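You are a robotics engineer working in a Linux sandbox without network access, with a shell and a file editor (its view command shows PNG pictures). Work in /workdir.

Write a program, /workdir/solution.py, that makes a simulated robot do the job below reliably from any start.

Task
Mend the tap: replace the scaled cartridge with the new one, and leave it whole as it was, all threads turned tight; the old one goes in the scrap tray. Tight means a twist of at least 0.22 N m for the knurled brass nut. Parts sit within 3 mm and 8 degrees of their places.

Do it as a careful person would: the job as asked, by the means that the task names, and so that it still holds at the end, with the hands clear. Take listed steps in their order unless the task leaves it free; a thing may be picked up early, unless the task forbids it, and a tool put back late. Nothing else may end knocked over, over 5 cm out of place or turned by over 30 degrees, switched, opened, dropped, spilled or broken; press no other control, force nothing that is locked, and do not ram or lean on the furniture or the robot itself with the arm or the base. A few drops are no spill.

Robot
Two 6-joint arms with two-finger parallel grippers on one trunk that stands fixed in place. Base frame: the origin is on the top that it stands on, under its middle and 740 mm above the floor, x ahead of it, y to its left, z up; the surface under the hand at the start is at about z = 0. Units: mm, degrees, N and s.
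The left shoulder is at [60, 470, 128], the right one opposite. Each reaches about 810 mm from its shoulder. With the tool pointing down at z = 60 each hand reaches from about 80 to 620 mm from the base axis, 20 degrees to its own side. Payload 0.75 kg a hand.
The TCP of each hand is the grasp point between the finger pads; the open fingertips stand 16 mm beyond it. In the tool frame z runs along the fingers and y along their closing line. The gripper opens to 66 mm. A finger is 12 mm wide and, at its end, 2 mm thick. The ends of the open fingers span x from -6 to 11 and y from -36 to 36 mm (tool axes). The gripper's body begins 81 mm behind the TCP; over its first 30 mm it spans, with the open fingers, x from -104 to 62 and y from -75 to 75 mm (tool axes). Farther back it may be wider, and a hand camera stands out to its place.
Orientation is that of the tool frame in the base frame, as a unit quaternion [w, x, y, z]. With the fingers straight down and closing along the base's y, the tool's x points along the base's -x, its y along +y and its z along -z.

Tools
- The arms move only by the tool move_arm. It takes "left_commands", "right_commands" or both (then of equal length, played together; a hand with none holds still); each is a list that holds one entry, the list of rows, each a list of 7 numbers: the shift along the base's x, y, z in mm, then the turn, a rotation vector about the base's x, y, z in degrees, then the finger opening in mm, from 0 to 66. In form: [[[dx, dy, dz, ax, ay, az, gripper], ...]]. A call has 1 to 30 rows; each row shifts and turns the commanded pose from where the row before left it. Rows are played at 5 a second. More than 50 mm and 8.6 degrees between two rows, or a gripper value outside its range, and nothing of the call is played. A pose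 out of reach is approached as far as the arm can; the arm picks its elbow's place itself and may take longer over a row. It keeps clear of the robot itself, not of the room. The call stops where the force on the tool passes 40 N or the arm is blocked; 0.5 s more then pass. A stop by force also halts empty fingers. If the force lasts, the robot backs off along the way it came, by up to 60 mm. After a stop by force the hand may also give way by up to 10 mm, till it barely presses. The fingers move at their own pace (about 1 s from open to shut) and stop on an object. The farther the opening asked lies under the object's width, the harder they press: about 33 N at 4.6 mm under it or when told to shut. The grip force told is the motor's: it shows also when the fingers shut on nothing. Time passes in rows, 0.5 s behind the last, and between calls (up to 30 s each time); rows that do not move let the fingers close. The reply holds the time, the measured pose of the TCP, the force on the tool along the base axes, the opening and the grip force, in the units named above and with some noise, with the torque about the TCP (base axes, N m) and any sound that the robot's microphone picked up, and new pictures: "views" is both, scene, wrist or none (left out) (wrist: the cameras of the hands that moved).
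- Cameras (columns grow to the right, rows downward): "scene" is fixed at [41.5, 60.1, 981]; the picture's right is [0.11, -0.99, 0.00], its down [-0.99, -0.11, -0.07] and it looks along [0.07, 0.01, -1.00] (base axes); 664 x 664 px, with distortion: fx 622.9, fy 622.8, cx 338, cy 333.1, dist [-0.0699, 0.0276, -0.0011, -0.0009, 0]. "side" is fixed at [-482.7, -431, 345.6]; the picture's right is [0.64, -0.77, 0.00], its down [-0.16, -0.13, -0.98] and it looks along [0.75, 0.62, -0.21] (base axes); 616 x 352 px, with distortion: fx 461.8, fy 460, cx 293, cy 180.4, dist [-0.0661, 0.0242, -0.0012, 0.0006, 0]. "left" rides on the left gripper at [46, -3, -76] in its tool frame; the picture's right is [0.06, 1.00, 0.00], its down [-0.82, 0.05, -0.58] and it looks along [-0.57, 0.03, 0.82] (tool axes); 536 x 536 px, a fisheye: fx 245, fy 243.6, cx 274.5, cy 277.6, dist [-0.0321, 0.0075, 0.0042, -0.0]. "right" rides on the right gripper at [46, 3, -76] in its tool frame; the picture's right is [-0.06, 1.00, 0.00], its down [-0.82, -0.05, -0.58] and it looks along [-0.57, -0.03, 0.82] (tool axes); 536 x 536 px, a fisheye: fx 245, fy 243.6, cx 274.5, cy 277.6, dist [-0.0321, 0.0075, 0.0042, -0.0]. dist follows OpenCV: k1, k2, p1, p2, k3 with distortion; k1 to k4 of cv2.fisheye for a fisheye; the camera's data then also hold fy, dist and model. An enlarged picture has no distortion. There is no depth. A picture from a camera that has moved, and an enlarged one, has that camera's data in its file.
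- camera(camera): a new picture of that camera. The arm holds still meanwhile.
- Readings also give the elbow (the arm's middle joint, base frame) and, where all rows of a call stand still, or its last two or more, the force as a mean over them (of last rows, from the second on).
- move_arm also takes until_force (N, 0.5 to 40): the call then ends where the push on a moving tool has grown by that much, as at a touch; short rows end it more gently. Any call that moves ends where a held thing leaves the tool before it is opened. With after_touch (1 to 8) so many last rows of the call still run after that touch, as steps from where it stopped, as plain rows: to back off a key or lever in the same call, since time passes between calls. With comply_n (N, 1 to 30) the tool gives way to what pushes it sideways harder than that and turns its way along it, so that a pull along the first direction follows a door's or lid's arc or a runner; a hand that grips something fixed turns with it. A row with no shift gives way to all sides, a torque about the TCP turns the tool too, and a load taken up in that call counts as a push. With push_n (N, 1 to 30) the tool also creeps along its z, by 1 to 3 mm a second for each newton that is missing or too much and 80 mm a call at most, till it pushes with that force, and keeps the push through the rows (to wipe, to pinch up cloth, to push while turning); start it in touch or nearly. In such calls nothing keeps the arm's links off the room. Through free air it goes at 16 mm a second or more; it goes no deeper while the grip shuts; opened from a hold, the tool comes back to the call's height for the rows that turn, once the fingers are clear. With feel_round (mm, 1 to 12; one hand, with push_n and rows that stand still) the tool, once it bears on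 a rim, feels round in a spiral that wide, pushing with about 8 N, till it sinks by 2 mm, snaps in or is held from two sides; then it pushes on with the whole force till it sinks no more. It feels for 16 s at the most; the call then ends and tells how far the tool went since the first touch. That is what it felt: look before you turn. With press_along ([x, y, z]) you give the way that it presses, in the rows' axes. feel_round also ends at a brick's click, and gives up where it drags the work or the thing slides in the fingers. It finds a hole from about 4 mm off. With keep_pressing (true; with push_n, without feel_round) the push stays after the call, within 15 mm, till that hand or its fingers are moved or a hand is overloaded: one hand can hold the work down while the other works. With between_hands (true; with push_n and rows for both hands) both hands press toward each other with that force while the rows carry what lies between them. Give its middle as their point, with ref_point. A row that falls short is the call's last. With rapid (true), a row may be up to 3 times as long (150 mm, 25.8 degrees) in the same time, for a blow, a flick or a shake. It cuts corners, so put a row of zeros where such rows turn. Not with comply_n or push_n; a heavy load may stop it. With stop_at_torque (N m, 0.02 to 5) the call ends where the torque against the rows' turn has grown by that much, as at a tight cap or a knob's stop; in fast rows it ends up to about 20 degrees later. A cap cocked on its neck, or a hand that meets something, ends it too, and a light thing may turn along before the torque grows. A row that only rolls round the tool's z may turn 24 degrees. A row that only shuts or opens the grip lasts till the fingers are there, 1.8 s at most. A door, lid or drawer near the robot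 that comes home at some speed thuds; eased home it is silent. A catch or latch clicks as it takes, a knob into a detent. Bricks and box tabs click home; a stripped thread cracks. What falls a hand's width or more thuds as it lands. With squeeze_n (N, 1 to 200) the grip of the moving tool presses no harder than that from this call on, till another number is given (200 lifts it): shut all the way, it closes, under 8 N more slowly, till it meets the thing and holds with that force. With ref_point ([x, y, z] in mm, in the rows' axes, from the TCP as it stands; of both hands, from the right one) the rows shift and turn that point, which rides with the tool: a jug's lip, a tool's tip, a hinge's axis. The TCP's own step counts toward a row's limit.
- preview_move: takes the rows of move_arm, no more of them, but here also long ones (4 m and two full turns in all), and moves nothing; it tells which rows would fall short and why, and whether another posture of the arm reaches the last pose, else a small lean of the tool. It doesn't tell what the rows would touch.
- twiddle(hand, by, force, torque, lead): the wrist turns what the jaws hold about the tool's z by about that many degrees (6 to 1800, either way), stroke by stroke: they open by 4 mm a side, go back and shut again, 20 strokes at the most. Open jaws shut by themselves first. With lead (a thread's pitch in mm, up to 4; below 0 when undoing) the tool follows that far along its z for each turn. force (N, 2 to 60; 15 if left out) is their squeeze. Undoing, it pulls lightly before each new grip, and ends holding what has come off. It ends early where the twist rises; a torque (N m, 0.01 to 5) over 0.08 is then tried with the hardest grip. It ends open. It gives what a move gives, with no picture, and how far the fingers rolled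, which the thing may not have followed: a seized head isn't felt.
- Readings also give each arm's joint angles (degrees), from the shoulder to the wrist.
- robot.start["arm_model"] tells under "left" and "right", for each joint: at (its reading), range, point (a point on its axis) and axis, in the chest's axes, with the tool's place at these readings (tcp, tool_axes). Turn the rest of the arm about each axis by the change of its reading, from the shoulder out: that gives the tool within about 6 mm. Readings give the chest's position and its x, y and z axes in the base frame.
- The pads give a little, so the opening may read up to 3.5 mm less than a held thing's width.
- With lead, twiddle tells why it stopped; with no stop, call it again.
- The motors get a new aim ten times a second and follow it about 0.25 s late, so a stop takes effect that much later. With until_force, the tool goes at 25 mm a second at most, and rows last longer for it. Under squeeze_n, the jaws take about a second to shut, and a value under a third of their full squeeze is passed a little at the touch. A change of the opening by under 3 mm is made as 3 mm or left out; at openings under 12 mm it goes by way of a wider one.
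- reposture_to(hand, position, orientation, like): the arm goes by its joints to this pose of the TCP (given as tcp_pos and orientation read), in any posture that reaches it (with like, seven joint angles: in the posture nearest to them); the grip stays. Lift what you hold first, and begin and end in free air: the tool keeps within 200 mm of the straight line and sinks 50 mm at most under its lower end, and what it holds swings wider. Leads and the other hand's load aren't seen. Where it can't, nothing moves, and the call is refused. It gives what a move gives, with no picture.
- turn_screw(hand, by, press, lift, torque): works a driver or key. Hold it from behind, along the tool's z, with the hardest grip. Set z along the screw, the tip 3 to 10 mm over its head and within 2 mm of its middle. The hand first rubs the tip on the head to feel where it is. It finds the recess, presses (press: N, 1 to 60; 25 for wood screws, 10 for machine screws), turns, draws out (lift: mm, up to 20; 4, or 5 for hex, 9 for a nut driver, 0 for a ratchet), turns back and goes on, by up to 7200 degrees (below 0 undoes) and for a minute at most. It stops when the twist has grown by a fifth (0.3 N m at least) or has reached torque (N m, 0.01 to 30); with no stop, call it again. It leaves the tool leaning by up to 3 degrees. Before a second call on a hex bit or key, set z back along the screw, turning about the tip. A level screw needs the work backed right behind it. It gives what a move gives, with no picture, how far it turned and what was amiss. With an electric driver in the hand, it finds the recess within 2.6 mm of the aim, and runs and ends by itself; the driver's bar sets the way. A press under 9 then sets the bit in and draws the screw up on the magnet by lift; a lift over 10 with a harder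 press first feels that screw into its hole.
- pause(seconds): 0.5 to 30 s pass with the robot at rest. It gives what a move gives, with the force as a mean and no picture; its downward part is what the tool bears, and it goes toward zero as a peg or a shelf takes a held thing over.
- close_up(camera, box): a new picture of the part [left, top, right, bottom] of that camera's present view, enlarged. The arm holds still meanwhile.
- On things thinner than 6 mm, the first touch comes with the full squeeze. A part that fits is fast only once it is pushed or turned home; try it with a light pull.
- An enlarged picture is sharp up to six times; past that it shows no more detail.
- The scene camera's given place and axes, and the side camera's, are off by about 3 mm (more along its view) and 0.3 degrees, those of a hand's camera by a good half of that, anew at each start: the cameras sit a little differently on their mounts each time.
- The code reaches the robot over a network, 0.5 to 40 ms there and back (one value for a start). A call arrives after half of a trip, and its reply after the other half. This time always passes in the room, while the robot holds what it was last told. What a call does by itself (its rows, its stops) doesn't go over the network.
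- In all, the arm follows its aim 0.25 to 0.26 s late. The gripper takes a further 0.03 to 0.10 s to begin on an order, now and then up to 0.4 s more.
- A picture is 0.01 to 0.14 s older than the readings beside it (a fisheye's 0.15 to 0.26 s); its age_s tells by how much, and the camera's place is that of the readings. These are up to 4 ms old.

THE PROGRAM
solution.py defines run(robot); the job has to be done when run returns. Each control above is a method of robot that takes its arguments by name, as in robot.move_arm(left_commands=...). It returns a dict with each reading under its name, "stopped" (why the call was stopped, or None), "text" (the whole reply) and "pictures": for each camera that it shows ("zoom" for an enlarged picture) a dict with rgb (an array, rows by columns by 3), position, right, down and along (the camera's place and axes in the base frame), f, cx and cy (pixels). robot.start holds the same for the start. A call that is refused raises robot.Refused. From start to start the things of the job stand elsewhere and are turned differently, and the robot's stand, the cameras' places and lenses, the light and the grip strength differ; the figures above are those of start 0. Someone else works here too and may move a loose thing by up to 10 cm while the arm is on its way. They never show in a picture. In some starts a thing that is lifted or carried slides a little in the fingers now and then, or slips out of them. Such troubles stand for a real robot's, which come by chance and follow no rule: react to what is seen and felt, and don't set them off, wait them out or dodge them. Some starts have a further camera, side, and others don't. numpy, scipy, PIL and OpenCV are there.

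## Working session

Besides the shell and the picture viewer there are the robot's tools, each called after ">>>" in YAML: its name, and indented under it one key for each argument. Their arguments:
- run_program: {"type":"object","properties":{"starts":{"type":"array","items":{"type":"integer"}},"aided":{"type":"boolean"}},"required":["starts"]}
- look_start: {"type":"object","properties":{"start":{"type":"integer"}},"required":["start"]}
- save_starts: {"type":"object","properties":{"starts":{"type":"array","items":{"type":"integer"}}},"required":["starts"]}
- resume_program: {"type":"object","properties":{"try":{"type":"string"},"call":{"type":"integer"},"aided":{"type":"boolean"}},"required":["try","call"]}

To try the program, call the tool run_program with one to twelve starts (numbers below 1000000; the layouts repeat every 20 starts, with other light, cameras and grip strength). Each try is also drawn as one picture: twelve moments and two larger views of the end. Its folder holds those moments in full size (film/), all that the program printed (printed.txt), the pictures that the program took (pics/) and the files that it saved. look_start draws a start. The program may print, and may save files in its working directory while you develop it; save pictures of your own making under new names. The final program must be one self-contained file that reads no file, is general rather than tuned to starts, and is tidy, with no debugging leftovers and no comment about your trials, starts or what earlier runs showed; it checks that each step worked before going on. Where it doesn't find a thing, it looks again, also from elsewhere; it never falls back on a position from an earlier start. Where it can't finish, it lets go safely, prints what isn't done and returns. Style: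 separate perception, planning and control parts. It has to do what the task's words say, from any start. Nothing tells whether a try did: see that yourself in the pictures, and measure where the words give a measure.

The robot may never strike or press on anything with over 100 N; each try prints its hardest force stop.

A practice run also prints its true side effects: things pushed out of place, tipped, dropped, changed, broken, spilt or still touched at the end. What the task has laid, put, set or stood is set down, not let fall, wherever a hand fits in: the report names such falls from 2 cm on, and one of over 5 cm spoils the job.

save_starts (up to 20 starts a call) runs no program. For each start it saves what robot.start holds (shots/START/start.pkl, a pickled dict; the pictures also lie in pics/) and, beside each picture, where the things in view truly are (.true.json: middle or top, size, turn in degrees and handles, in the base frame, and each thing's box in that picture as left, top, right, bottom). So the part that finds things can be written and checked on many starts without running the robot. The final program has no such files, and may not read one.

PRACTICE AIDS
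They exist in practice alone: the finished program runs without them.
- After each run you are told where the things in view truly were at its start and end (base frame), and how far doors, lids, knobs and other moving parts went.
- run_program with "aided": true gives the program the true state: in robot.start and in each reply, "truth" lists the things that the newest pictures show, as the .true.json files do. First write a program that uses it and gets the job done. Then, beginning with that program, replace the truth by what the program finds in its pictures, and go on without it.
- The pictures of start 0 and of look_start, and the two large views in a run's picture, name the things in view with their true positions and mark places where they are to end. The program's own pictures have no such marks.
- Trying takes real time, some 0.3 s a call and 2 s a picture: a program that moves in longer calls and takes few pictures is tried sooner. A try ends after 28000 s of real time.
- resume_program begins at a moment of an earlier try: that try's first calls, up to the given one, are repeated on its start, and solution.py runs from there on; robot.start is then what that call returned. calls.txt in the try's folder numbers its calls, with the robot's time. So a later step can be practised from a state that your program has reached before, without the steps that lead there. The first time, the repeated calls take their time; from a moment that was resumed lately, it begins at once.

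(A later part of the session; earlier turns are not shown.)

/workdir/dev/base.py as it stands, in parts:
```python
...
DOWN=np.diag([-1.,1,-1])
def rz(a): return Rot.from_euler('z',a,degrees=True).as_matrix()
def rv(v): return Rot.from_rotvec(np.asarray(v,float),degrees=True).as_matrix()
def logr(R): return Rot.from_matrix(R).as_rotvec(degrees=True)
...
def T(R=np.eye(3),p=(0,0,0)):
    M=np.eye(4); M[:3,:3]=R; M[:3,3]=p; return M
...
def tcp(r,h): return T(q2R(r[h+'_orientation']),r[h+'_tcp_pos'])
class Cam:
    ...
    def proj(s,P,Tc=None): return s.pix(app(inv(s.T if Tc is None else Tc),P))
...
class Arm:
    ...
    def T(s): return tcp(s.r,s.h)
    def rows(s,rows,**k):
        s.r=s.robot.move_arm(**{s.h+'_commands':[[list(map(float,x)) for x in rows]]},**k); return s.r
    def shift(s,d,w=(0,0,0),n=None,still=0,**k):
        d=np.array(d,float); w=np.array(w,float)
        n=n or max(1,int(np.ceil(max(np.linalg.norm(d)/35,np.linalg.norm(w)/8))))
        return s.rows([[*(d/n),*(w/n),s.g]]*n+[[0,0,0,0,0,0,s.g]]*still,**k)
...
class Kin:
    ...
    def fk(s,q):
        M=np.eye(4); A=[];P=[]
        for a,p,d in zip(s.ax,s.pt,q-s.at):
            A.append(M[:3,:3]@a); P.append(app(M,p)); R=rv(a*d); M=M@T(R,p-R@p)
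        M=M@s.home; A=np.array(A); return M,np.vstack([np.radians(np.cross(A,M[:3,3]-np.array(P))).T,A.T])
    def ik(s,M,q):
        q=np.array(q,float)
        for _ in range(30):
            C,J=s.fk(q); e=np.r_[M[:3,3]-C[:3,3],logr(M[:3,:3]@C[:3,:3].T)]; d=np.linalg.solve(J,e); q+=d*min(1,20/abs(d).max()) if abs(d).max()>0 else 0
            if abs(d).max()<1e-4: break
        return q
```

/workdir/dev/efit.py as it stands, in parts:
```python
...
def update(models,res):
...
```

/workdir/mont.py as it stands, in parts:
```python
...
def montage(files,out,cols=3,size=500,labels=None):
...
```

View /workdir/view/b.png

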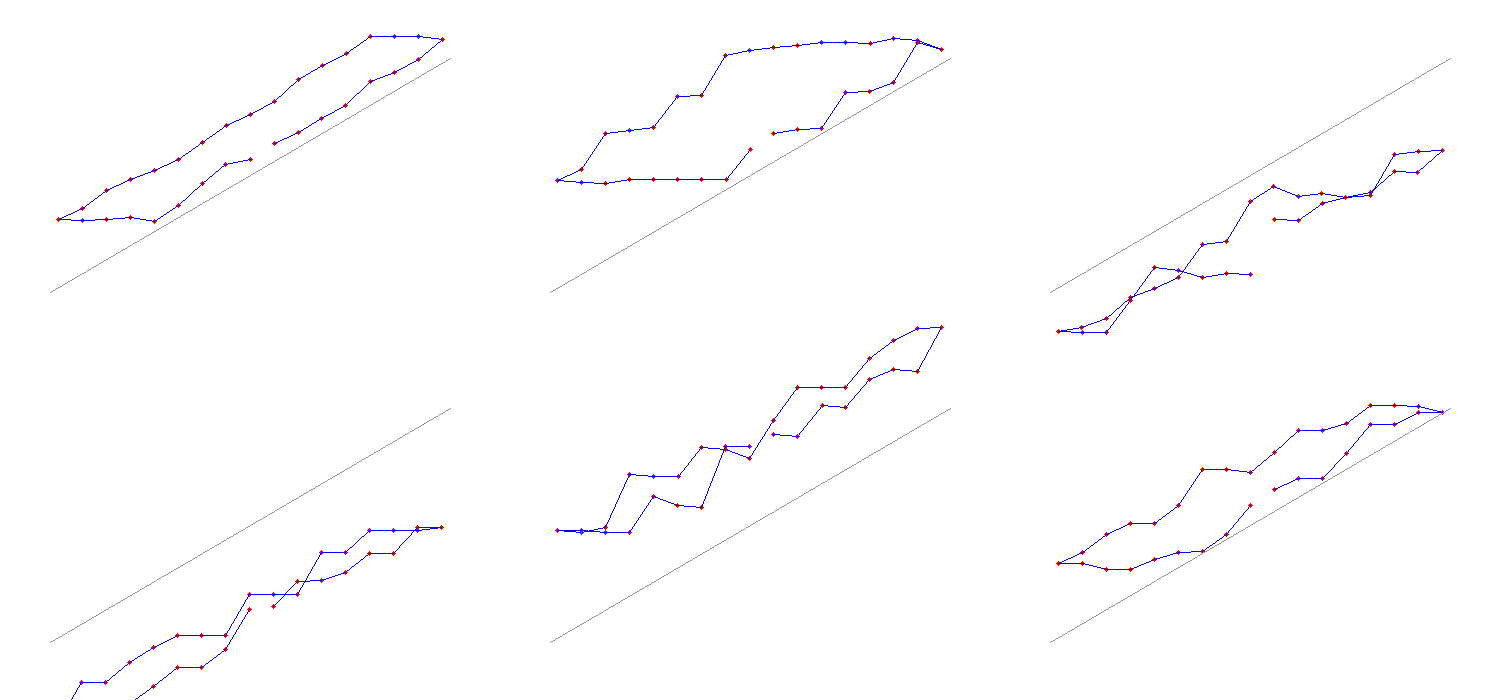

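```bash
cd /workdir/dev; cat > t5.py <<'E'
from base import *
import glob
np.set_printoptions(precision=2,suppress=True,linewidth=170)
D=pickle.load(open('../runs/005_start4/data.pkl','rb')); K=Kin(D['start'],'left')
for d in D['log']:
    r=d['r']; qr=np.array(r['left_joint angles'])[K.IDX]; q=K.ik(tcp(r,'left'),qr); qc=K.ik(d['cmd'],qr); J=K.fk(q)[1]
    if d['tag']=='home': q0=q
    if d['tag'][0]=='j' and d['tag'][1] in(1,2): print(d['tag'][1],round(d['tag'][2],1),q-q0,np.round(qr-q0,1),tcp(r,'left')[:3,3]-d['cmd'][:3,3],r['left_wrist_force'],r['time'])
E
python3 t5.py
```

```text
1 0.2 [-0.15  0.41 -0.86 -0.07  0.01  0.51] [-0.1  0.4 -0.9 -0.   0.   0.4] [2.2  0.77 1.37] [0.7, -1.7, 1.2] 42.6
1 0.4 [-0.12  0.46 -0.92 -0.04  0.24  0.38] [-0.1  0.4 -0.8 -0.   0.1  0.4] [1.6  1.42 2.84] [0.2, 0.9, -0.2] 43.7
1 0.6 [-0.07  0.47 -0.87 -0.05  0.06  0.44] [-0.   0.5 -0.8 -0.  -0.1  0.4] [1.3  1.08 4.01] [0.1, 0.5, 1.2] 44.9
1 0.8 [-0.09  0.99 -0.8   0.    0.51  0.32] [-0.   1.1 -0.8 -0.   0.5  0.4] [0.81 2.33 1.19] [-1.5, 4.6, -1.2] 46.0
1 1.0 [-0.01  1.   -0.79 -0.13  0.4   0.39] [-0.   1.1 -0.9 -0.   0.4  0.4] [0.71 2.17 2.66] [-1.1, 3.2, 0.4] 47.1
1 1.2 [-0.04  1.13 -0.83 -0.05  0.06  0.37] [-0.   1.1 -0.8 -0.   0.   0.3] [1.12 1.01 3.34] [0.9, -1.2, 1.4] 48.2
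1 1.4 [-0.04  1.71 -0.82 -0.02  0.4   0.38] [-0.   1.7 -0.8 -0.   0.4  0.3] [0.73 1.65 0.41] [-0.7, 2.5, -1.0] 49.3
1 1.6 [-0.01  1.6  -0.65 -0.07 -0.    0.41] [-0.   1.8 -0.8 -0.   0.1  0.4] [0.84 1.18 1.89] [0.5, 1.7, 0.5] 50.5
1 1.4 [-0.02  1.73 -0.81  0.    0.48  0.39] [-0.   1.8 -0.8 -0.   0.5  0.4] [0.43 1.85 0.21] [-1.1, 4.9, -2.0] 51.6
1 1.2 [ 0.03  1.76 -0.86 -0.11  0.52  0.44] [-0.   1.8 -0.9 -0.   0.5  0.4] [ 0.52  1.51 -1.36] [-0.4, 3.5, -1.5] 52.7
1 1.0 [-0.05  1.69 -0.78  0.06  0.13  0.37] [-0.   1.8 -0.9 -0.   0.1  0.4] [ 1.01  0.37 -2.84] [1.5, -2.7, 0.7] 53.8
1 0.8 [-0.03  1.7  -0.8   0.06  0.14  0.39] [-0.   1.8 -0.9 -0.   0.1  0.4] [ 1.01  0.03 -4.41] [0.8, -1.5, -0.9] 55.0
1 0.6 [ 0.01  1.69 -0.78 -0.01  0.38  0.43] [-0.   1.8 -0.9 -0.   0.4  0.4] [ 0.7   0.58 -5.99] [0.4, -0.5, -0.6] 56.1
1 0.4 [ 0.    1.66 -1.02 -0.01  0.65  0.41] [ 0.1  1.7 -1.1 -0.   0.7  0.4] [ 0.8   0.52 -6.06] [0.0, 1.1, -1.7] 57.2
1 0.2 [ 0.04  1.63 -1.18 -0.01  0.14  0.45] [ 0.1  1.7 -1.2 -0.   0.1  0.4] [ 1.4  -1.93 -6.63] [3.1, -6.4, 1.3] 58.3
1 0.0 [ 0.06  1.59 -1.19 -0.09  0.43  0.47] [ 0.1  1.6 -1.2 -0.   0.4  0.4] [ 1.2 -1.2 -7.8] [1.9, -3.3, -0.2] 59.4
1 -0.2 [ 0.05  1.52 -1.16 -0.07  0.58  0.45] [ 0.1  1.6 -1.2 -0.   0.6  0.4] [ 1.1  -0.77 -8.97] [1.8, -3.9, -0.8] 60.5
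1 -0.4 [ 0.01  0.95 -1.11  0.    0.16  0.42] [ 0.1  1.  -1.2 -0.   0.2  0.4] [ 1.41 -1.55 -6.34] [2.7, -5.7, 1.1] 61.7
1 -0.6 [-0.    0.94 -1.12  0.04  0.42  0.41] [ 0.1  1.  -1.2 -0.   0.4  0.4] [ 1.22 -1.03 -7.7 ] [2.7, -3.0, 0.0] 62.8
1 -0.8 [ 0.04  0.49 -1.03  0.02 -0.04  0.45] [ 0.1  0.6 -1.1 -0.   0.1  0.4] [ 1.33 -2.01 -6.27] [2.4, -6.8, 2.3] 63.9
1 -1.0 [ 0.01  0.44 -1.11  0.02  0.09  0.42] [ 0.1  0.5 -1.1 -0.   0.1  0.4] [ 1.54 -2.   -7.04] [2.1, -6.3, 1.6] 65.0
1 -1.2 [ 0.05  0.4  -1.07 -0.03  0.44  0.39] [ 0.1  0.5 -1.1 -0.   0.4  0.4] [ 1.05 -1.   -8.5 ] [1.1, -2.2, -1.0] 66.2
1 -1.4 [ 0.   -0.11 -0.87  0.04 -0.18  0.35] [ 0.1 -0.1 -0.9  0.1 -0.2  0.4] [ 1.57 -2.   -7.06] [2.8, -6.6, 3.5] 67.3
1 -1.6 [ 0.05 -0.27 -0.77 -0.05  0.01  0.39] [ 0.1 -0.2 -0.9  0.1  0.   0.4] [ 1.18 -1.2  -7.92] [1.3, -4.9, -0.3] 68.4
1 -1.4 [ 0.01 -0.3  -0.75  0.04 -0.12  0.36] [ 0.1 -0.2 -0.9  0.1 -0.1  0.4] [ 1.17 -1.2  -6.26] [2.3, -5.1, 1.0] 69.5
1 -1.2 [ 0.08 -0.31 -0.74 -0.02  0.25  0.42] [ 0.1 -0.2 -0.9 -0.   0.3  0.4] [ 0.25  0.2  -4.6 ] [-0.1, 1.6, -1.4] 70.6
1 -1.0 [ 0.02 -0.26 -0.83  0.08  0.15  0.37] [ 0.1 -0.2 -0.9 -0.   0.2  0.4] [ 0.54 -0.1  -3.04] [0.9, -2.3, 0.5] 71.8
1 -0.8 [ 0.02 -0.26 -0.83  0.08  0.15  0.37] [ 0.1 -0.2 -0.9 -0.   0.2  0.4] [ 0.43  0.19 -1.47] [-0.1, 0.3, -0.1] 72.9
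1 -0.6 [ 0.06 -0.26 -0.82  0.    0.39  0.4 ] [ 0.1 -0.2 -0.9 -0.   0.5  0.4] [0.02 1.27 0.1 ] [-1.7, 4.6, -2.1] 74.0
1 -0.4 [ 0.01 -0.26 -0.84  0.1   0.28  0.35] [ 0.1 -0.2 -0.9 -0.   0.3  0.4] [0.11 1.15 1.76] [-0.8, 3.0, 0.1] 75.1
1 -0.2 [ 0.11 -0.25 -0.83 -0.05  0.05  0.45] [ 0.1 -0.2 -0.9 -0.   0.1  0.4] [0.   0.63 3.23] [-0.2, -0.1, 1.0] 76.2
1 -0.0 [ 0.09  0.18 -0.86 -0.19  0.26  0.48] [ 0.1  0.2 -0.9 -0.2  0.3  0.4] [0.5 1.1 1.6] [-0.1, 3.4, -0.2] 77.4
2 0.2 [ 0.08  0.19 -0.65 -0.18  0.03  0.42] [ 0.1  0.2 -0.7 -0.2  0.   0.4] [0.83 0.4  1.45] [-0.1, -0.2, 1.1] 78.5
2 0.4 [ 0.13  0.21 -0.66 -0.28  0.16  0.52] [ 0.1  0.2 -0.7 -0.2  0.1  0.4] [0.86 0.09 2.39] [-0.6, 1.1, 0.9] 79.6
2 0.6 [ 0.07  0.25 -0.42  0.14  0.27  0.49] [ 0.1  0.3 -0.4  0.1  0.2  0.4] [-0.2   0.18  1.83] [-0.6, 1.5, 0.1] 80.7
2 0.8 [ 0.07  0.25 -0.34  0.14  0.19  0.49] [ 0.1  0.3 -0.3  0.1  0.1  0.4] [ 0.03 -0.43  2.47] [0.8, -2.2, 2.3] 81.8
2 1.0 [ 0.12  0.26 -0.26 -0.16  0.39  0.52] [ 0.1  0.3 -0.3 -0.1  0.4  0.4] [0.57 0.05 3.1 ] [-0.6, 0.9, 0.5] 83.0
2 1.2 [ 0.13  0.26  0.03 -0.16  0.09  0.53] [ 0.1  0.3 -0.1 -0.1  0.1  0.4] [ 0.81 -0.67  2.54] [1.1, -2.1, 2.1] 84.1
2 1.4 [ 0.07  0.33  0.03 -0.03  0.12  0.48] [ 0.1  0.3  0.  -0.1  0.1  0.4] [ 1.05 -1.29  3.07] [0.3, -2.2, 2.2] 85.2
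2 1.6 [ 0.11  0.24  0.34 -0.07  0.36  0.52] [ 0.1  0.3  0.2 -0.   0.4  0.4] [ 0.39 -0.12  3.2 ] [0.0, 1.2, 0.5] 86.3
2 1.4 [ 0.08  0.47  0.32 -0.01  0.5   0.34] [ 0.1  0.6  0.2 -0.   0.5  0.4] [0.15 0.61 0.57] [-1.1, 2.2, -1.1] 87.5
2 1.2 [ 0.09  0.49  0.28 -0.01  0.51  0.34] [ 0.2  0.6  0.2 -0.   0.5  0.4] [-0.09  1.13 -0.46] [-2.3, 4.4, -2.1] 88.6
2 1.0 [ 0.12  0.65 -0.3  -0.01  0.94  0.52] [ 0.2  0.7 -0.4 -0.   0.9  0.4] [-0.33  1.05  0.3 ] [-0.1, 3.1, -1.5] 89.7
2 0.8 [ 0.11  0.7  -0.34 -0.03  0.12  0.52] [ 0.2  0.7 -0.4 -0.   0.1  0.4] [ 0.63 -1.13 -1.03] [1.8, -4.6, 1.8] 90.8
2 0.6 [ 0.11  0.67 -0.27 -0.03  0.08  0.53] [ 0.2  0.7 -0.4 -0.   0.1  0.4] [ 0.3  -0.42 -2.17] [-0.1, -1.3, -0.3] 91.9
2 0.4 [ 0.13  0.68 -0.32 -0.1   0.37  0.54] [ 0.2  0.7 -0.4 -0.   0.4  0.4] [-0.14  0.99 -3.01] [-0.9, 2.6, -1.2] 93.1
2 0.2 [ 0.12  0.58 -0.18 -0.05 -0.03  0.54] [ 0.2  0.7 -0.4 -0.   0.1  0.4] [-0.17  0.8  -4.05] [0.5, -1.5, -1.2] 94.2
2 0.0 [ 0.13  0.61 -0.4  -0.05  0.15  0.54] [ 0.2  0.7 -0.6 -0.   0.2  0.4] [-0.4  1.3 -4.2] [-1.2, 4.0, -2.4] 95.3
2 -0.2 [ 0.15  0.63 -0.96 -0.09  0.47  0.55] [ 0.2  0.7 -1.  -0.   0.5  0.4] [-0.43  1.2  -2.45] [-1.6, 4.8, -2.9] 96.4
2 -0.4 [ 0.14  0.66 -1.   -0.05  0.01  0.49] [ 0.2  0.7 -1.1 -0.   0.   0.4] [-0.06  0.1  -3.6 ] [1.5, -1.3, -0.9] 97.5
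2 -0.6 [ 0.14  0.69 -1.49 -0.05  0.46  0.48] [ 0.2  0.7 -1.5 -0.   0.4  0.4] [-0.29  0.69 -2.35] [-2.5, 4.3, -2.8] 98.7
2 -0.8 [ 0.14  0.64 -1.63 -0.05  0.66  0.47] [ 0.2  0.7 -1.7 -0.   0.7  0.4] [-0.61  1.58 -2.2 ] [-2.3, 5.0, -3.0] 99.8
2 -1.0 [ 0.16  0.72 -1.76 -0.09  0.48  0.49] [ 0.2  0.7 -1.8 -0.   0.4  0.4] [-0.44  1.06 -3.26] [-0.6, 1.9, -1.2] 100.9
2 -1.2 [ 0.15  0.61 -2.06 -0.03  0.53  0.48] [ 0.2  0.7 -2.2 -0.   0.6  0.4] [-0.56  1.05 -1.92] [-1.6, 5.3, -2.6] 102.0
2 -1.4 [ 0.1   0.69 -2.19  0.02  0.23  0.44] [ 0.2  0.7 -2.2 -0.   0.2  0.4] [-0.08  0.23 -2.88] [0.2, 0.3, 0.5] 103.2
2 -1.6 [ 0.1   0.71 -2.24  0.02  0.26  0.44] [ 0.2  0.7 -2.2 -0.   0.2  0.4] [-0.3   0.7  -3.84] [-1.3, 0.0, -1.8] 104.3
2 -1.4 [ 0.1   0.71 -2.26  0.02  0.28  0.44] [ 0.2  0.7 -2.3 -0.   0.2  0.4] [-0.08  0.13 -2.68] [-0.6, -0.6, -0.1] 105.4
2 -1.2 [ 0.1   0.71 -2.26  0.02  0.28  0.44] [ 0.2  0.7 -2.3 -0.   0.2  0.4] [ 0.14 -0.45 -1.62] [1.5, -1.2, 0.5] 106.5
2 -1.0 [ 0.11  0.68 -1.81  0.04 -0.04  0.45] [ 0.2  0.7 -1.8 -0.  -0.1  0.4] [ 0.16 -0.74 -2.76] [0.6, -2.2, 0.8] 107.6
2 -0.8 [ 0.11  0.55 -1.34  0.06 -0.26  0.46] [ 0.2  0.7 -1.5 -0.  -0.1  0.4] [-0.01 -0.52 -3.1 ] [1.0, -2.1, -0.2] 108.8
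2 -0.6 [ 0.15  0.58 -1.38 -0.22  0.14  0.48] [ 0.2  0.7 -1.5 -0.2  0.2  0.4] [ 0.41  0.29 -2.05] [-0.5, 0.8, -1.1] 109.9
2 -0.4 [ 0.12  0.66 -1.48 -0.13  0.03  0.46] [ 0.2  0.7 -1.5 -0.2  0.   0.4] [ 0.84 -1.1  -1.1 ] [1.6, -2.1, 1.7] 111.0
2 -0.2 [ 0.14  0.63 -1.42  0.12  0.08  0.49] [ 0.2  0.7 -1.5  0.1  0.1  0.4] [-0.03 -1.7  -0.15] [1.1, -3.4, 2.3] 112.1
2 -0.0 [ 0.17  0.66 -1.44  0.04  0.32  0.41] [ 0.2  0.7 -1.5  0.1  0.3  0.4] [ 0.  -1.6  0.8] [0.7, -1.9, 1.5] 113.2
```

```bash
cd /workdir/dev; cat > ex.py <<'E'
from base import *
import sys
np.set_printoptions(precision=2,suppress=True,linewidth=170)
class X(Arm):
    ER=rv([-1.2,-2.05,-1.7]); EP=np.array([-3.3,-6.6,-0.4])
    @property
    def true(s): M=s.T; return T(s.ER@M[:3,:3],M[:3,3]+s.EP)
    def go(s,p,yaw=None,R=None,tol=0.7,n=6,**k):
        R=rz(yaw)@DOWN if R is None else R
        for i in range(n):
            M=s.true; d=np.array(p)-M[:3,3]; w=logr(R@M[:3,:3].T)
            if np.linalg.norm(d[:2])<tol and abs(d[2])<tol*1.5 and np.linalg.norm(w)<tol: break
            g=1 if i==0 else 0.7
            s.shift(d*g,w*g,still=1,**k)
            if s.r['stopped']: break
        s.st(f'go({i})')
    def st(s,tag=''):
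        r=s.r;h=s.h;M=s.true; z=M[:3,2]
        print(f"{tag} t{r.get('time')} p{M[:3,3]} tilt{np.degrees(z[:2])} yaw {np.degrees(np.arctan2(-M[1,0],-M[0,0])):.1f} F{r[h+'_wrist_force']} M{r[h+'_wrist_torque']} o{r[h+'_opening']} f{r[h+'_finger_force']}",r['stopped'] or '')
        ex=[l for l in r['text'].split('\n') if not l.startswith(('left','right','chest','time'))]
        if ex: print('     >>',ex)
    def grip(s,g,**k):
        s.g=g; s.rows([[0,0,0,0,0,0,g]]*3,**k); s.st('grip')
    def zoom(s,cam,P,half,tag=None):
        c=Cam(s.robot.camera(camera=cam)['pictures'][cam]) if cam in('left','right') or cam not in CAMS else CAMS[cam]
        CAMS[cam]=c
        uv=c.proj(P); H,W=c.rgb.shape[:2]; hy=half*H/W
        b=[max(0,uv[0]-half),max(0,uv[1]-hy),min(W-1,uv[0]+half),min(H-1,uv[1]+hy)]
        r=s.robot.close_up(camera=cam,box=[int(x) for x in b]); z=r['pictures']['zoom']
        SHOTS.append(dict(tag=tag,cam=cam,zoom=z,full=c,r={k:v for k,v in s.r.items() if k!='pictures'},truth=r.get('truth'))); pickle.dump(SHOTS,open('shots.pkl','wb'))
        return r
    def truth(s,r=None,skip=('leaflet','tray')):
        r=r or s.robot.camera(camera='scene')
        for t in r['truth']:
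            if not any(k in t['name'] for k in skip): print('   T',t['name'],t.get('centre'),t['size'],'yaw',t['yaw'],'tilt',t.get('tilt'),t.get('foot_top_z'),{k:v for k,v in t.items() if k not in('name','centre','size','yaw','tilt','foot_top_z')} or '')
CAMS={}; SHOTS=[]
E
cat > sh.py <<'E'
import sys,glob,pickle; sys.path.insert(0,'/workdir'); sys.path.insert(0,'/workdir/dev'); import mont,cv2,os
if os.path.exists('/workdir/view/b.png'): os.remove('/workdir/view/b.png')
d=sorted(glob.glob('/workdir/runs/*'))[-1]; S=pickle.load(open(d+'/shots.pkl','rb')); ims=[];lb=[]
for s in S:
    if s['cam'] in('left','right') and len(sys.argv)>3: ims.append(s['full'].rgb[...,::-1].copy()); lb.append('')
    ims.append(s['zoom']['rgb'][...,::-1].copy()); lb.append(str(s['tag']))
mont.montage(ims,'/workdir/view/b.png',int(sys.argv[1]),int(sys.argv[2]),lb)
E
cd ..; cat > solution.py <<'E'
import sys; sys.path.insert(0,'/workdir/dev')
from ex import *
def run(robot):
    L=X(robot,'left'); R=X(robot,'right'); x,y=221,50
    R.shift([-60,-200,30])
    L.go([250,150,250],0,n=1); L.go([x,y,190],85); L.go([x,y,160],85); L.go([x,y,136],85)
    L.zoom('side',[x,y,130],52,'open')
    L.grip(0); L.zoom('side',[x,y,130],52,'shut'); L.zoom('left',[x,y,130],100,'shut')
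    for i in range(12):
        L.shift([0,0,4],still=1); L.st('up')
    L.zoom('side',[x,y,140],52,'up'); L.zoom('left',[x,y,130],100,'up'); L.truth()
E
```

```text
(no output)
```

>>> run_program:
  starts: [4]
  aided: true

```text
start 4: the program ran to its end; ended at 32 s after 39 calls; force stops 0; side effects: tap lever is still touched; picture: runs/006_start4/film.png
truly, at the start (base frame, mm): cartridge middle [280.0, -47.0, 43.0], turned -145.0 degrees; chrome dome cover middle [221.0, 50.0, 87.0], turned -180.0 degrees; chrome tap lever middle [221.0, 82.0, 135.0], turned -180.0 degrees; scrap tray top [211.0, -273.0, 4.0], turned -92.0 degrees; tap leaflet middle [439.0, 258.0, 133.0], turned -83.0 degrees; scrap tray middle [211.0, -273.0, 15.0], turned -92.0 degrees
truly, at the end (base frame, mm): cartridge middle [280.0, -47.0, 43.0], turned -145.0 degrees; red clamp ring middle [221.0, 50.0, 94.0], turned -180.0 degrees; knurled brass nut middle [221.0, 50.0, 88.0], turned -180.0 degrees; chrome dome cover middle [221.0, 50.0, 87.0], turned -180.0 degrees; chrome tap lever middle [223.0, 81.0, 175.0], turned 179.0 degrees; scaled cartridge middle [221.0, 49.0, 91.0], turned -180.0 degrees; scrap tray top [211.0, -273.0, 4.0], turned -92.0 degrees; scrap tray middle [211.0, -273.0, 15.0], turned -92.0 degrees; tap leaflet middle [439.0, 258.0, 133.0], turned -83.0 degrees
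go(0) t3.1 p[252.7 148.5 247. ] tilt[-0.    0.52] yaw -0.1 F[3.2, -4.2, 2.8] M[0.02, -0.02, -0.06] o66.1 f0.0 
go(5) t10.6 p[222.3  49.9 189.8] tilt[-0.16  0.04] yaw 84.9 F[-1.3, 2.2, -0.5] M[-0.07, 0.02, -0.05] o66.1 f0.1 
go(3) t13.4 p[221.2  49.9 160.9] tilt[ 0.22 -0.23] yaw 85.1 F[0.7, -1.2, 1.4] M[0.01, 0.0, -0.04] o66.1 f0.0 
go(5) t19.0 p[220.7  50.8 134.4] tilt[0.01 0.35] yaw 85.0 F[-2.5, 5.3, -0.7] M[-0.08, 0.03, 0.02] o66.1 f0.0 
grip t20.8 p[221.2  50.7 134.2] tilt[0.1  0.43] yaw 84.9 F[-2.1, 4.9, 0.0] M[-0.07, -0.11, 0.03] o37.1 f26.8 
up t21.8 p[221.2  50.7 134.2] tilt[-0.06  0.44] yaw 85.0 F[-2.8, 4.7, -6.2] M[-0.18, -0.23, 0.16] o37.1 f27.0 
up t22.7 p[221.   50.7 137.1] tilt[-0.13  0.68] yaw 85.0 F[-1.7, 2.1, -4.2] M[-0.06, -0.08, 0.01] o36.7 f27.2 
     >> ['heard: pop']
up t23.6 p[221.   50.5 140.2] tilt[-0.21  0.77] yaw 85.0 F[-0.9, 1.8, -4.1] M[-0.09, -0.04, 0.01] o36.7 f27.1 
up t24.5 p[221.1  50.5 143.4] tilt[-0.28  0.85] yaw 85.0 F[-0.9, 1.4, -2.6] M[-0.04, -0.04, 0.02] o36.7 f26.6 
up t25.4 p[221.1  50.5 145.8] tilt[-0.27  1.02] yaw 85.0 F[-0.4, 0.8, -3.3] M[-0.09, -0.04, 0.02] o36.7 f27.1 
up t26.4 p[220.9  50.1 150.5] tilt[-0.35  1.1 ] yaw 85.0 F[-1.3, 3.0, -4.1] M[-0.07, 0.03, 0.0] o36.7 f27.2 
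up t27.3 p[221.   50.3 153.7] tilt[-0.33  1.27] yaw 84.8 F[-0.9, 2.0, -3.1] M[-0.06, -0.01, 0.01] o36.7 f27.1 
up t28.2 p[221.3  49.8 157.6] tilt[-0.33  1.27] yaw 84.8 F[-0.3, 1.6, -3.3] M[-0.03, -0.01, -0.01] o36.7 f27.1 
up t29.1 p[221.6  49.4 162. ] tilt[-0.33  1.27] yaw 84.8 F[-0.5, 1.7, -3.8] M[-0.03, 0.02, 0.02] o36.7 f26.8 
up t30.2 p[221.7  48.9 166.7] tilt[-0.34  1.1 ] yaw 84.8 F[-0.2, 1.7, -3.3] M[-0.04, -0.02, -0.01] o36.7 f27.1 
up t31.2 p[221.7  49.5 169.1] tilt[-0.5   1.28] yaw 84.8 F[-1.1, 1.4, -2.5] M[-0.05, 0.03, -0.03] o36.7 f26.8 
up t32.1 p[221.9  50.1 172.4] tilt[-0.33  1.43] yaw 84.8 F[-0.2, 1.6, -2.7] M[-0.07, 0.02, -0.03] o36.7 f27.1 
   T cartridge [280.0, -47.0, 43.0] [35.0, 38.0, 86.0] yaw -145.0 tilt 0 [0.0, 86.0] 
   T red clamp ring [221.0, 50.0, 94.0] [34.0, 34.0, 8.0] yaw -180.0 tilt 0 [90.0, 98.0] 
   T chrome dome cover [221.0, 50.0, 87.0] [52.0, 52.0, 58.0] yaw -180.0 tilt 0 [58.0, 116.0] 
   T chrome tap lever [223.0, 81.0, 175.0] [40.0, 104.0, 37.0] yaw 179.0 tilt 1 [155.0, 194.0] 
   T scaled cartridge [221.0, 49.0, 91.0] [35.0, 38.0, 86.0] yaw -180.0 tilt 0 [48.0, 134.0]
```

```bash
cd /workdir; python3 dev/sh.py 3 560; head -12 runs/006*/printed.txt; tail -1 runs/006*/calls.txt
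```

```text
go(0) t3.1 p[252.7 148.5 247. ] tilt[-0.    0.52] yaw -0.1 F[3.2, -4.2, 2.8] M[0.02, -0.02, -0.06] o66.1 f0.0 
go(5) t10.6 p[222.3  49.9 189.8] tilt[-0.16  0.04] yaw 84.9 F[-1.3, 2.2, -0.5] M[-0.07, 0.02, -0.05] o66.1 f0.1 
go(3) t13.4 p[221.2  49.9 160.9] tilt[ 0.22 -0.23] yaw 85.1 F[0.7, -1.2, 1.4] M[0.01, 0.0, -0.04] o66.1 f0.0 
go(5) t19.0 p[220.7  50.8 134.4] tilt[0.01 0.35] yaw 85.0 F[-2.5, 5.3, -0.7] M[-0.08, 0.03, 0.02] o66.1 f0.0 
grip t20.8 p[221.2  50.7 134.2] tilt[0.1  0.43] yaw 84.9 F[-2.1, 4.9, 0.0] M[-0.07, -0.11, 0.03] o37.1 f26.8 
up t21.8 p[221.2  50.7 134.2] tilt[-0.06  0.44] yaw 85.0 F[-2.8, 4.7, -6.2] M[-0.18, -0.23, 0.16] o37.1 f27.0 
up t22.7 p[221.   50.7 137.1] tilt[-0.13  0.68] yaw 85.0 F[-1.7, 2.1, -4.2] M[-0.06, -0.08, 0.01] o36.7 f27.2 
     >> ['heard: pop']
up t23.6 p[221.   50.5 140.2] tilt[-0.21  0.77] yaw 85.0 F[-0.9, 1.8, -4.1] M[-0.09, -0.04, 0.01] o36.7 f27.1 
up t24.5 p[221.1  50.5 143.4] tilt[-0.28  0.85] yaw 85.0 F[-0.9, 1.4, -2.6] M[-0.04, -0.04, 0.02] o36.7 f26.6 
up t25.4 p[221.1  50.5 145.8] tilt[-0.27  1.02] yaw 85.0 F[-0.4, 0.8, -3.3] M[-0.09, -0.04, 0.02] o36.7 f27.1 
up t26.4 p[220.9  50.1 150.5] tilt[-0.35  1.1 ] yaw 85.0 F[-1.3, 3.0, -4.1] M[-0.07, 0.03, 0.0] o36.7 f27.2 
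39 32.2 s camera
```

View /workdir/view/b.png

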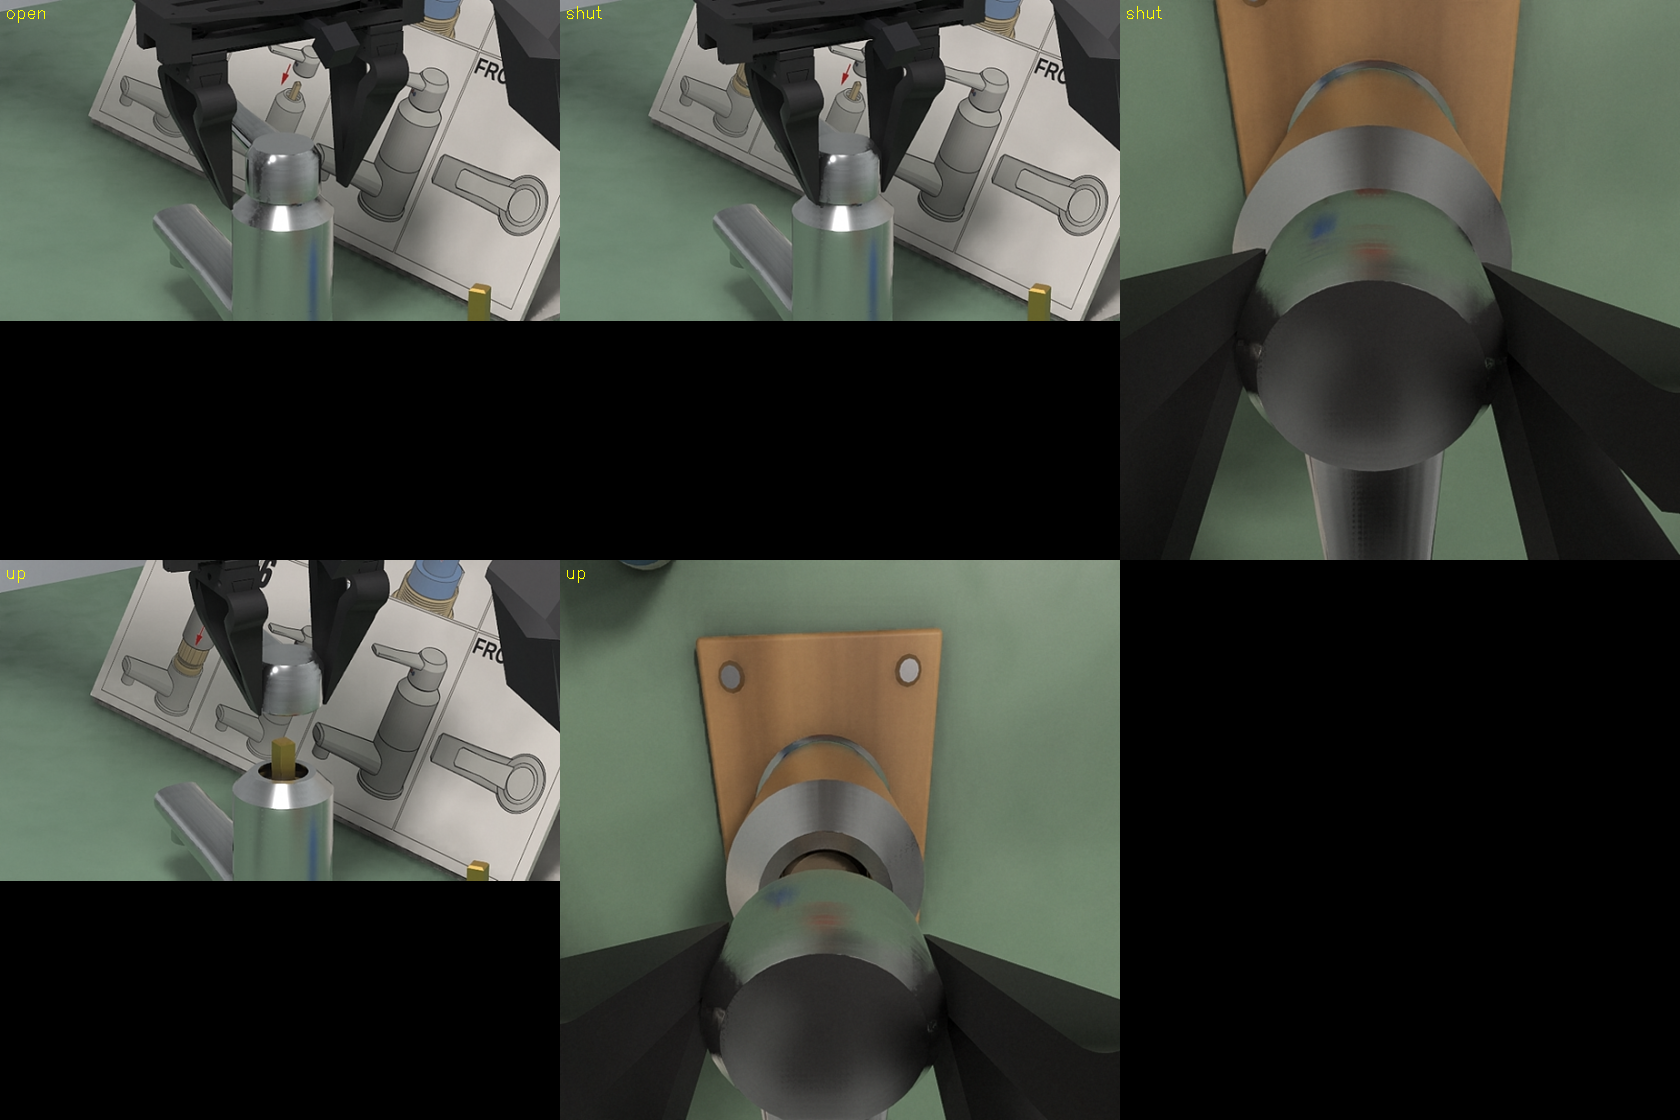

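```bash
cd /workdir; cat > solution.py <<'E'
import sys; sys.path.insert(0,'/workdir/dev')
from ex import *
def run(robot):
    r=robot.pause(seconds=0.5); robot.start.update(r)
    L=X(robot,'left'); R=X(robot,'right'); x,y=221,50; L.g=0
    L.go([110,150,180],85,n=1); L.go([110,150,30],85,n=2)
    for i in range(7):
        L.shift([0,0,-3],still=1); L.st('down')
    L.grip(55); L.shift([0,0,40]); L.zoom('left',[110,150,20],100,'lever'); L.truth()
    L.g=66; L.go([110,150,190],85,n=1); L.go([x,y,170],85); L.zoom('left',[x,y,100],80,'dome'); L.zoom('side',[x,y,110],52,'dome')
    L.go([x,y,135],85); L.zoom('left',[x,y,90],100,'dome'); L.go([x,y,100],85); L.grip(0)
    for i in range(8):
        L.shift([0,0,4],still=1); L.st('up')
    for i in range(4):
        L.shift([0,0,14],still=1); L.st('up')
    L.zoom('side',[x,y,110],52,'up'); L.zoom('left',[x,y,130],100,'up'); L.truth(robot.camera(camera='side'))
E
```

```text
(no output)
```

>>> resume_program:
  try: "runs/006_start4"
  call: 39
  aided: true

```text
start 4: the program ran to its end; ended at 75 s after 54 calls; force stops 0; side effects: tap cover is still touched; picture: runs/007_start4/film.png
truly, at the start (base frame, mm): cartridge middle [280.0, -47.0, 43.0], turned -145.0 degrees; chrome dome cover middle [221.0, 50.0, 87.0], turned -180.0 degrees; chrome tap lever middle [221.0, 82.0, 135.0], turned -180.0 degrees; scrap tray top [211.0, -273.0, 4.0], turned -92.0 degrees; tap leaflet middle [439.0, 258.0, 133.0], turned -83.0 degrees; scrap tray middle [211.0, -273.0, 15.0], turned -92.0 degrees
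truly, at the end (base frame, mm): cartridge middle [280.0, -47.0, 43.0], turned -145.0 degrees; knurled brass nut middle [221.0, 50.0, 88.0], turned -180.0 degrees; chrome dome cover middle [222.0, 49.0, 164.0], turned -179.0 degrees; chrome tap lever middle [108.0, 183.0, 18.0], turned 177.0 degrees; scaled cartridge middle [221.0, 49.0, 91.0], turned -180.0 degrees; scrap tray top [211.0, -273.0, 4.0], turned -92.0 degrees; scrap tray middle [211.0, -273.0, 15.0], turned -92.0 degrees; tap leaflet middle [439.0, 258.0, 133.0], turned -83.0 degrees
 [0.0, 37.0] 
   T scaled cartridge [221.0, 49.0, 91.0] [35.0, 38.0, 86.0] yaw -180.0 tilt 0 [48.0, 134.0] 
go(0) t48.1 p[112.2 146.5 188.8] tilt[-0.07  0.28] yaw 84.7 F[-0.5, 1.0, -2.9] M[-0.04, 0.0, -0.03] o65.7 f0.1 
go(5) t54.5 p[221.3  50.1 170.3] tilt[-0.08  0.11] yaw 85.0 F[-1.8, 4.3, -1.4] M[-0.04, -0.03, 0.04] o65.7 f0.0 
go(2) t56.7 p[221.   49.5 134.5] tilt[-0.02 -0.14] yaw 85.1 F[0.5, -1.9, 1.7] M[0.06, 0.02, 0.09] o65.7 f0.1 
go(5) t62.2 p[220.3  48.6  99.4] tilt[ 0.08 -0.05] yaw 84.5 F[-1.2, 2.0, -0.3] M[-0.06, 0.03, -0.03] o65.7 f0.0 
grip t63.6 p[221.9  48.6  99.4] tilt[ 0.15 -0.14] yaw 84.8 F[0.5, -1.7, 1.6] M[0.09, 0.05, -0.08] o51.8 f27.1 
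     >> ['heard: pop']
up t64.5 p[221.7  49.6  99.6] tilt[-0.01  0.03] yaw 85.0 F[-0.7, -1.7, -1.4] M[-0.13, -0.07, -0.05] o51.8 f27.3 
up t65.4 p[221.   49.2 101.5] tilt[-0.09 -0.05] yaw 85.0 F[-0.9, -2.3, -2.2] M[-0.18, -0.07, -0.05] o51.8 f26.9 
up t66.3 p[220.9  49.8 103.7] tilt[-0.23  0.28] yaw 85.0 F[0.1, -0.6, -3.7] M[-0.17, -0.03, -0.04] o51.8 f27.2 
up t67.3 p[220.8  49.8 107.4] tilt[-0.3   0.53] yaw 85.0 F[-0.2, -1.4, -4.1] M[-0.09, -0.03, -0.08] o51.8 f27.0 
up t68.2 p[221.   49.7 110.2] tilt[-0.29  0.69] yaw 85.0 F[-0.2, -1.0, -3.8] M[-0.12, -0.04, -0.07] o51.8 f26.8 
up t69.1 p[221.   49.8 113.8] tilt[-0.37  0.78] yaw 85.0 F[0.5, -1.1, -4.5] M[-0.07, -0.03, -0.04] o51.8 f26.7 
up t70.0 p[221.   49.7 117.3] tilt[-0.44  0.86] yaw 85.0 F[0.2, -1.9, -4.7] M[-0.13, -0.02, -0.05] o51.8 f26.6 
up t70.9 p[220.9  49.7 121.2] tilt[-0.44  0.86] yaw 85.0 F[-0.2, -1.1, -3.2] M[-0.11, -0.04, -0.05] o51.8 f26.7 
up t71.9 p[221.1  49.8 135.4] tilt[-0.43  1.03] yaw 85.0 F[-0.5, 0.4, -3.1] M[-0.07, 0.02, -0.04] o51.8 f27.2 
up t72.8 p[221.3  50.1 148.9] tilt[-0.43  1.03] yaw 84.8 F[0.1, 0.1, -2.4] M[-0.06, 0.03, -0.01] o51.8 f26.6 
up t73.7 p[222.1  48.3 163.1] tilt[-0.36  0.94] yaw 85.0 F[-0.1, 0.6, -3.1] M[-0.06, -0.01, -0.07] o51.8 f26.8 
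up t74.6 p[222.2  48.  176.7] tilt[-0.52  0.95] yaw 85.0 F[0.7, -0.4, -2.9] M[-0.08, 0.04, -0.07] o51.8 f26.9 
   T cartridge [280.0, -47.0, 43.0] [35.0, 38.0, 86.0] yaw -145.0 tilt 0 [0.0, 86.0] 
   T knurled brass nut [221.0, 50.0, 88.0] [46.0, 46.0, 32.0] yaw -180.0 tilt 0 [72.0, 104.0] 
   T chrome dome cover [222.0, 49.0, 164.0] [52.0, 52.0, 58.0] yaw -179.0 tilt 1 [135.0, 194.0] 
   T chrome tap lever [108.0, 183.0, 18.0] [40.0, 104.0, 37.0] yaw 177.0 tilt 0 [0.0, 37.0] 
   T scaled cartridge [221.0, 49.0, 91.0] [35.0, 38.0, 86.0] yaw -180.0 tilt 0 [48.0, 134.0]
```

```bash
cd /workdir; python3 dev/sh.py 3 560; ls runs | tail -1; head -20 $(ls -d runs/* | tail -1)/printed.txt; tail -1 $(ls -d runs/* | tail -1)/calls.txt
```

```text
007_start4
go(0) t34.9 p[113.4 146.5 189.2] tilt[ 0.59 -0.82] yaw 84.8 F[1.8, -4.8, 0.2] M[0.04, 0.0, -0.07] o36.7 f26.5 
go(1) t37.6 p[107.1 155.4  28.7] tilt[-0.06  0.44] yaw 84.8 F[-1.9, 3.1, -0.3] M[-0.07, -0.04, 0.0] o36.7 f27.4 
down t38.5 p[107.3 154.2  26.9] tilt[0.02 0.35] yaw 84.8 F[0.2, 1.8, -0.1] M[0.05, -0.03, -0.02] o36.7 f26.4 
down t39.4 p[107.4 152.8  25.4] tilt[-0.08  0.11] yaw 84.8 F[0.2, 1.0, 0.4] M[0.02, -0.04, 0.02] o36.7 f26.9 
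down t40.4 p[107.6 151.6  23.4] tilt[-0.01 -0.14] yaw 84.9 F[-1.0, 0.3, 1.0] M[0.06, -0.04, -0.01] o36.7 f26.7 
down t41.3 p[107.8 150.6  20.9] tilt[-0.02 -0.3 ] yaw 84.9 F[0.7, -0.7, 1.1] M[0.04, -0.02, 0.08] o36.7 f26.4 
down t42.2 p[107.7 150.4  18. ] tilt[-0.02 -0.3 ] yaw 84.9 F[-0.3, -0.5, 4.6] M[0.03, -0.13, 0.02] o36.7 f27.0 
down t43.1 p[107.7 150.4  17.9] tilt[ 0.06 -0.22] yaw 84.8 F[-0.7, 3.1, 13.3] M[0.11, -0.31, 0.11] o36.7 f27.0 
down t44.0 p[107.7 150.4  17.9] tilt[-0.02 -0.29] yaw 84.8 F[-0.6, 6.1, 20.6] M[0.21, -0.37, 0.15] o36.7 f26.8 
grip t45.4 p[ 99.7 151.3  18.3] tilt[-0.51 -0.26] yaw 84.7 F[-7.0, 10.0, 24.3] M[0.2, -0.53, 0.24] o52.9 f0.2 
   T cartridge [280.0, -47.0, 43.0] [35.0, 38.0, 86.0] yaw -145.0 tilt 0 [0.0, 86.0] 
   T knurled brass nut [221.0, 50.0, 88.0] [46.0, 46.0, 32.0] yaw -180.0 tilt 0 [72.0, 104.0] 
   T chrome dome cover [221.0, 50.0, 87.0] [52.0, 52.0, 58.0] yaw -180.0 tilt 0 [58.0, 116.0] 
   T chrome tap lever [108.0, 183.0, 18.0] [40.0, 104.0, 37.0] yaw 177.0 tilt 0 [0.0, 37.0] 
   T scaled cartridge [221.0, 49.0, 91.0] [35.0, 38.0, 86.0] yaw -180.0 tilt 0 [48.0, 134.0] 
go(0) t48.1 p[112.2 146.5 188.8] tilt[-0.07  0.28] yaw 84.7 F[-0.5, 1.0, -2.9] M[-0.04, 0.0, -0.03] o65.7 f0.1 
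go(5) t54.5 p[221.3  50.1 170.3] tilt[-0.08  0.11] yaw 85.0 F[-1.8, 4.3, -1.4] M[-0.04, -0.03, 0.04] o65.7 f0.0 
go(2) t56.7 p[221.   49.5 134.5] tilt[-0.02 -0.14] yaw 85.1 F[0.5, -1.9, 1.7] M[0.06, 0.02, 0.09] o65.7 f0.1 
go(5) t62.2 p[220.3  48.6  99.4] tilt[ 0.08 -0.05] yaw 84.5 F[-1.2, 2.0, -0.3] M[-0.06, 0.03, -0.03] o65.7 f0.0 
grip t63.6 p[221.9  48.6  99.4] tilt[ 0.15 -0.14] yaw 84.8 F[0.5, -1.7, 1.6] M[0.09, 0.05, -0.08] o51.8 f27.1 
93 74.7 s camera
```

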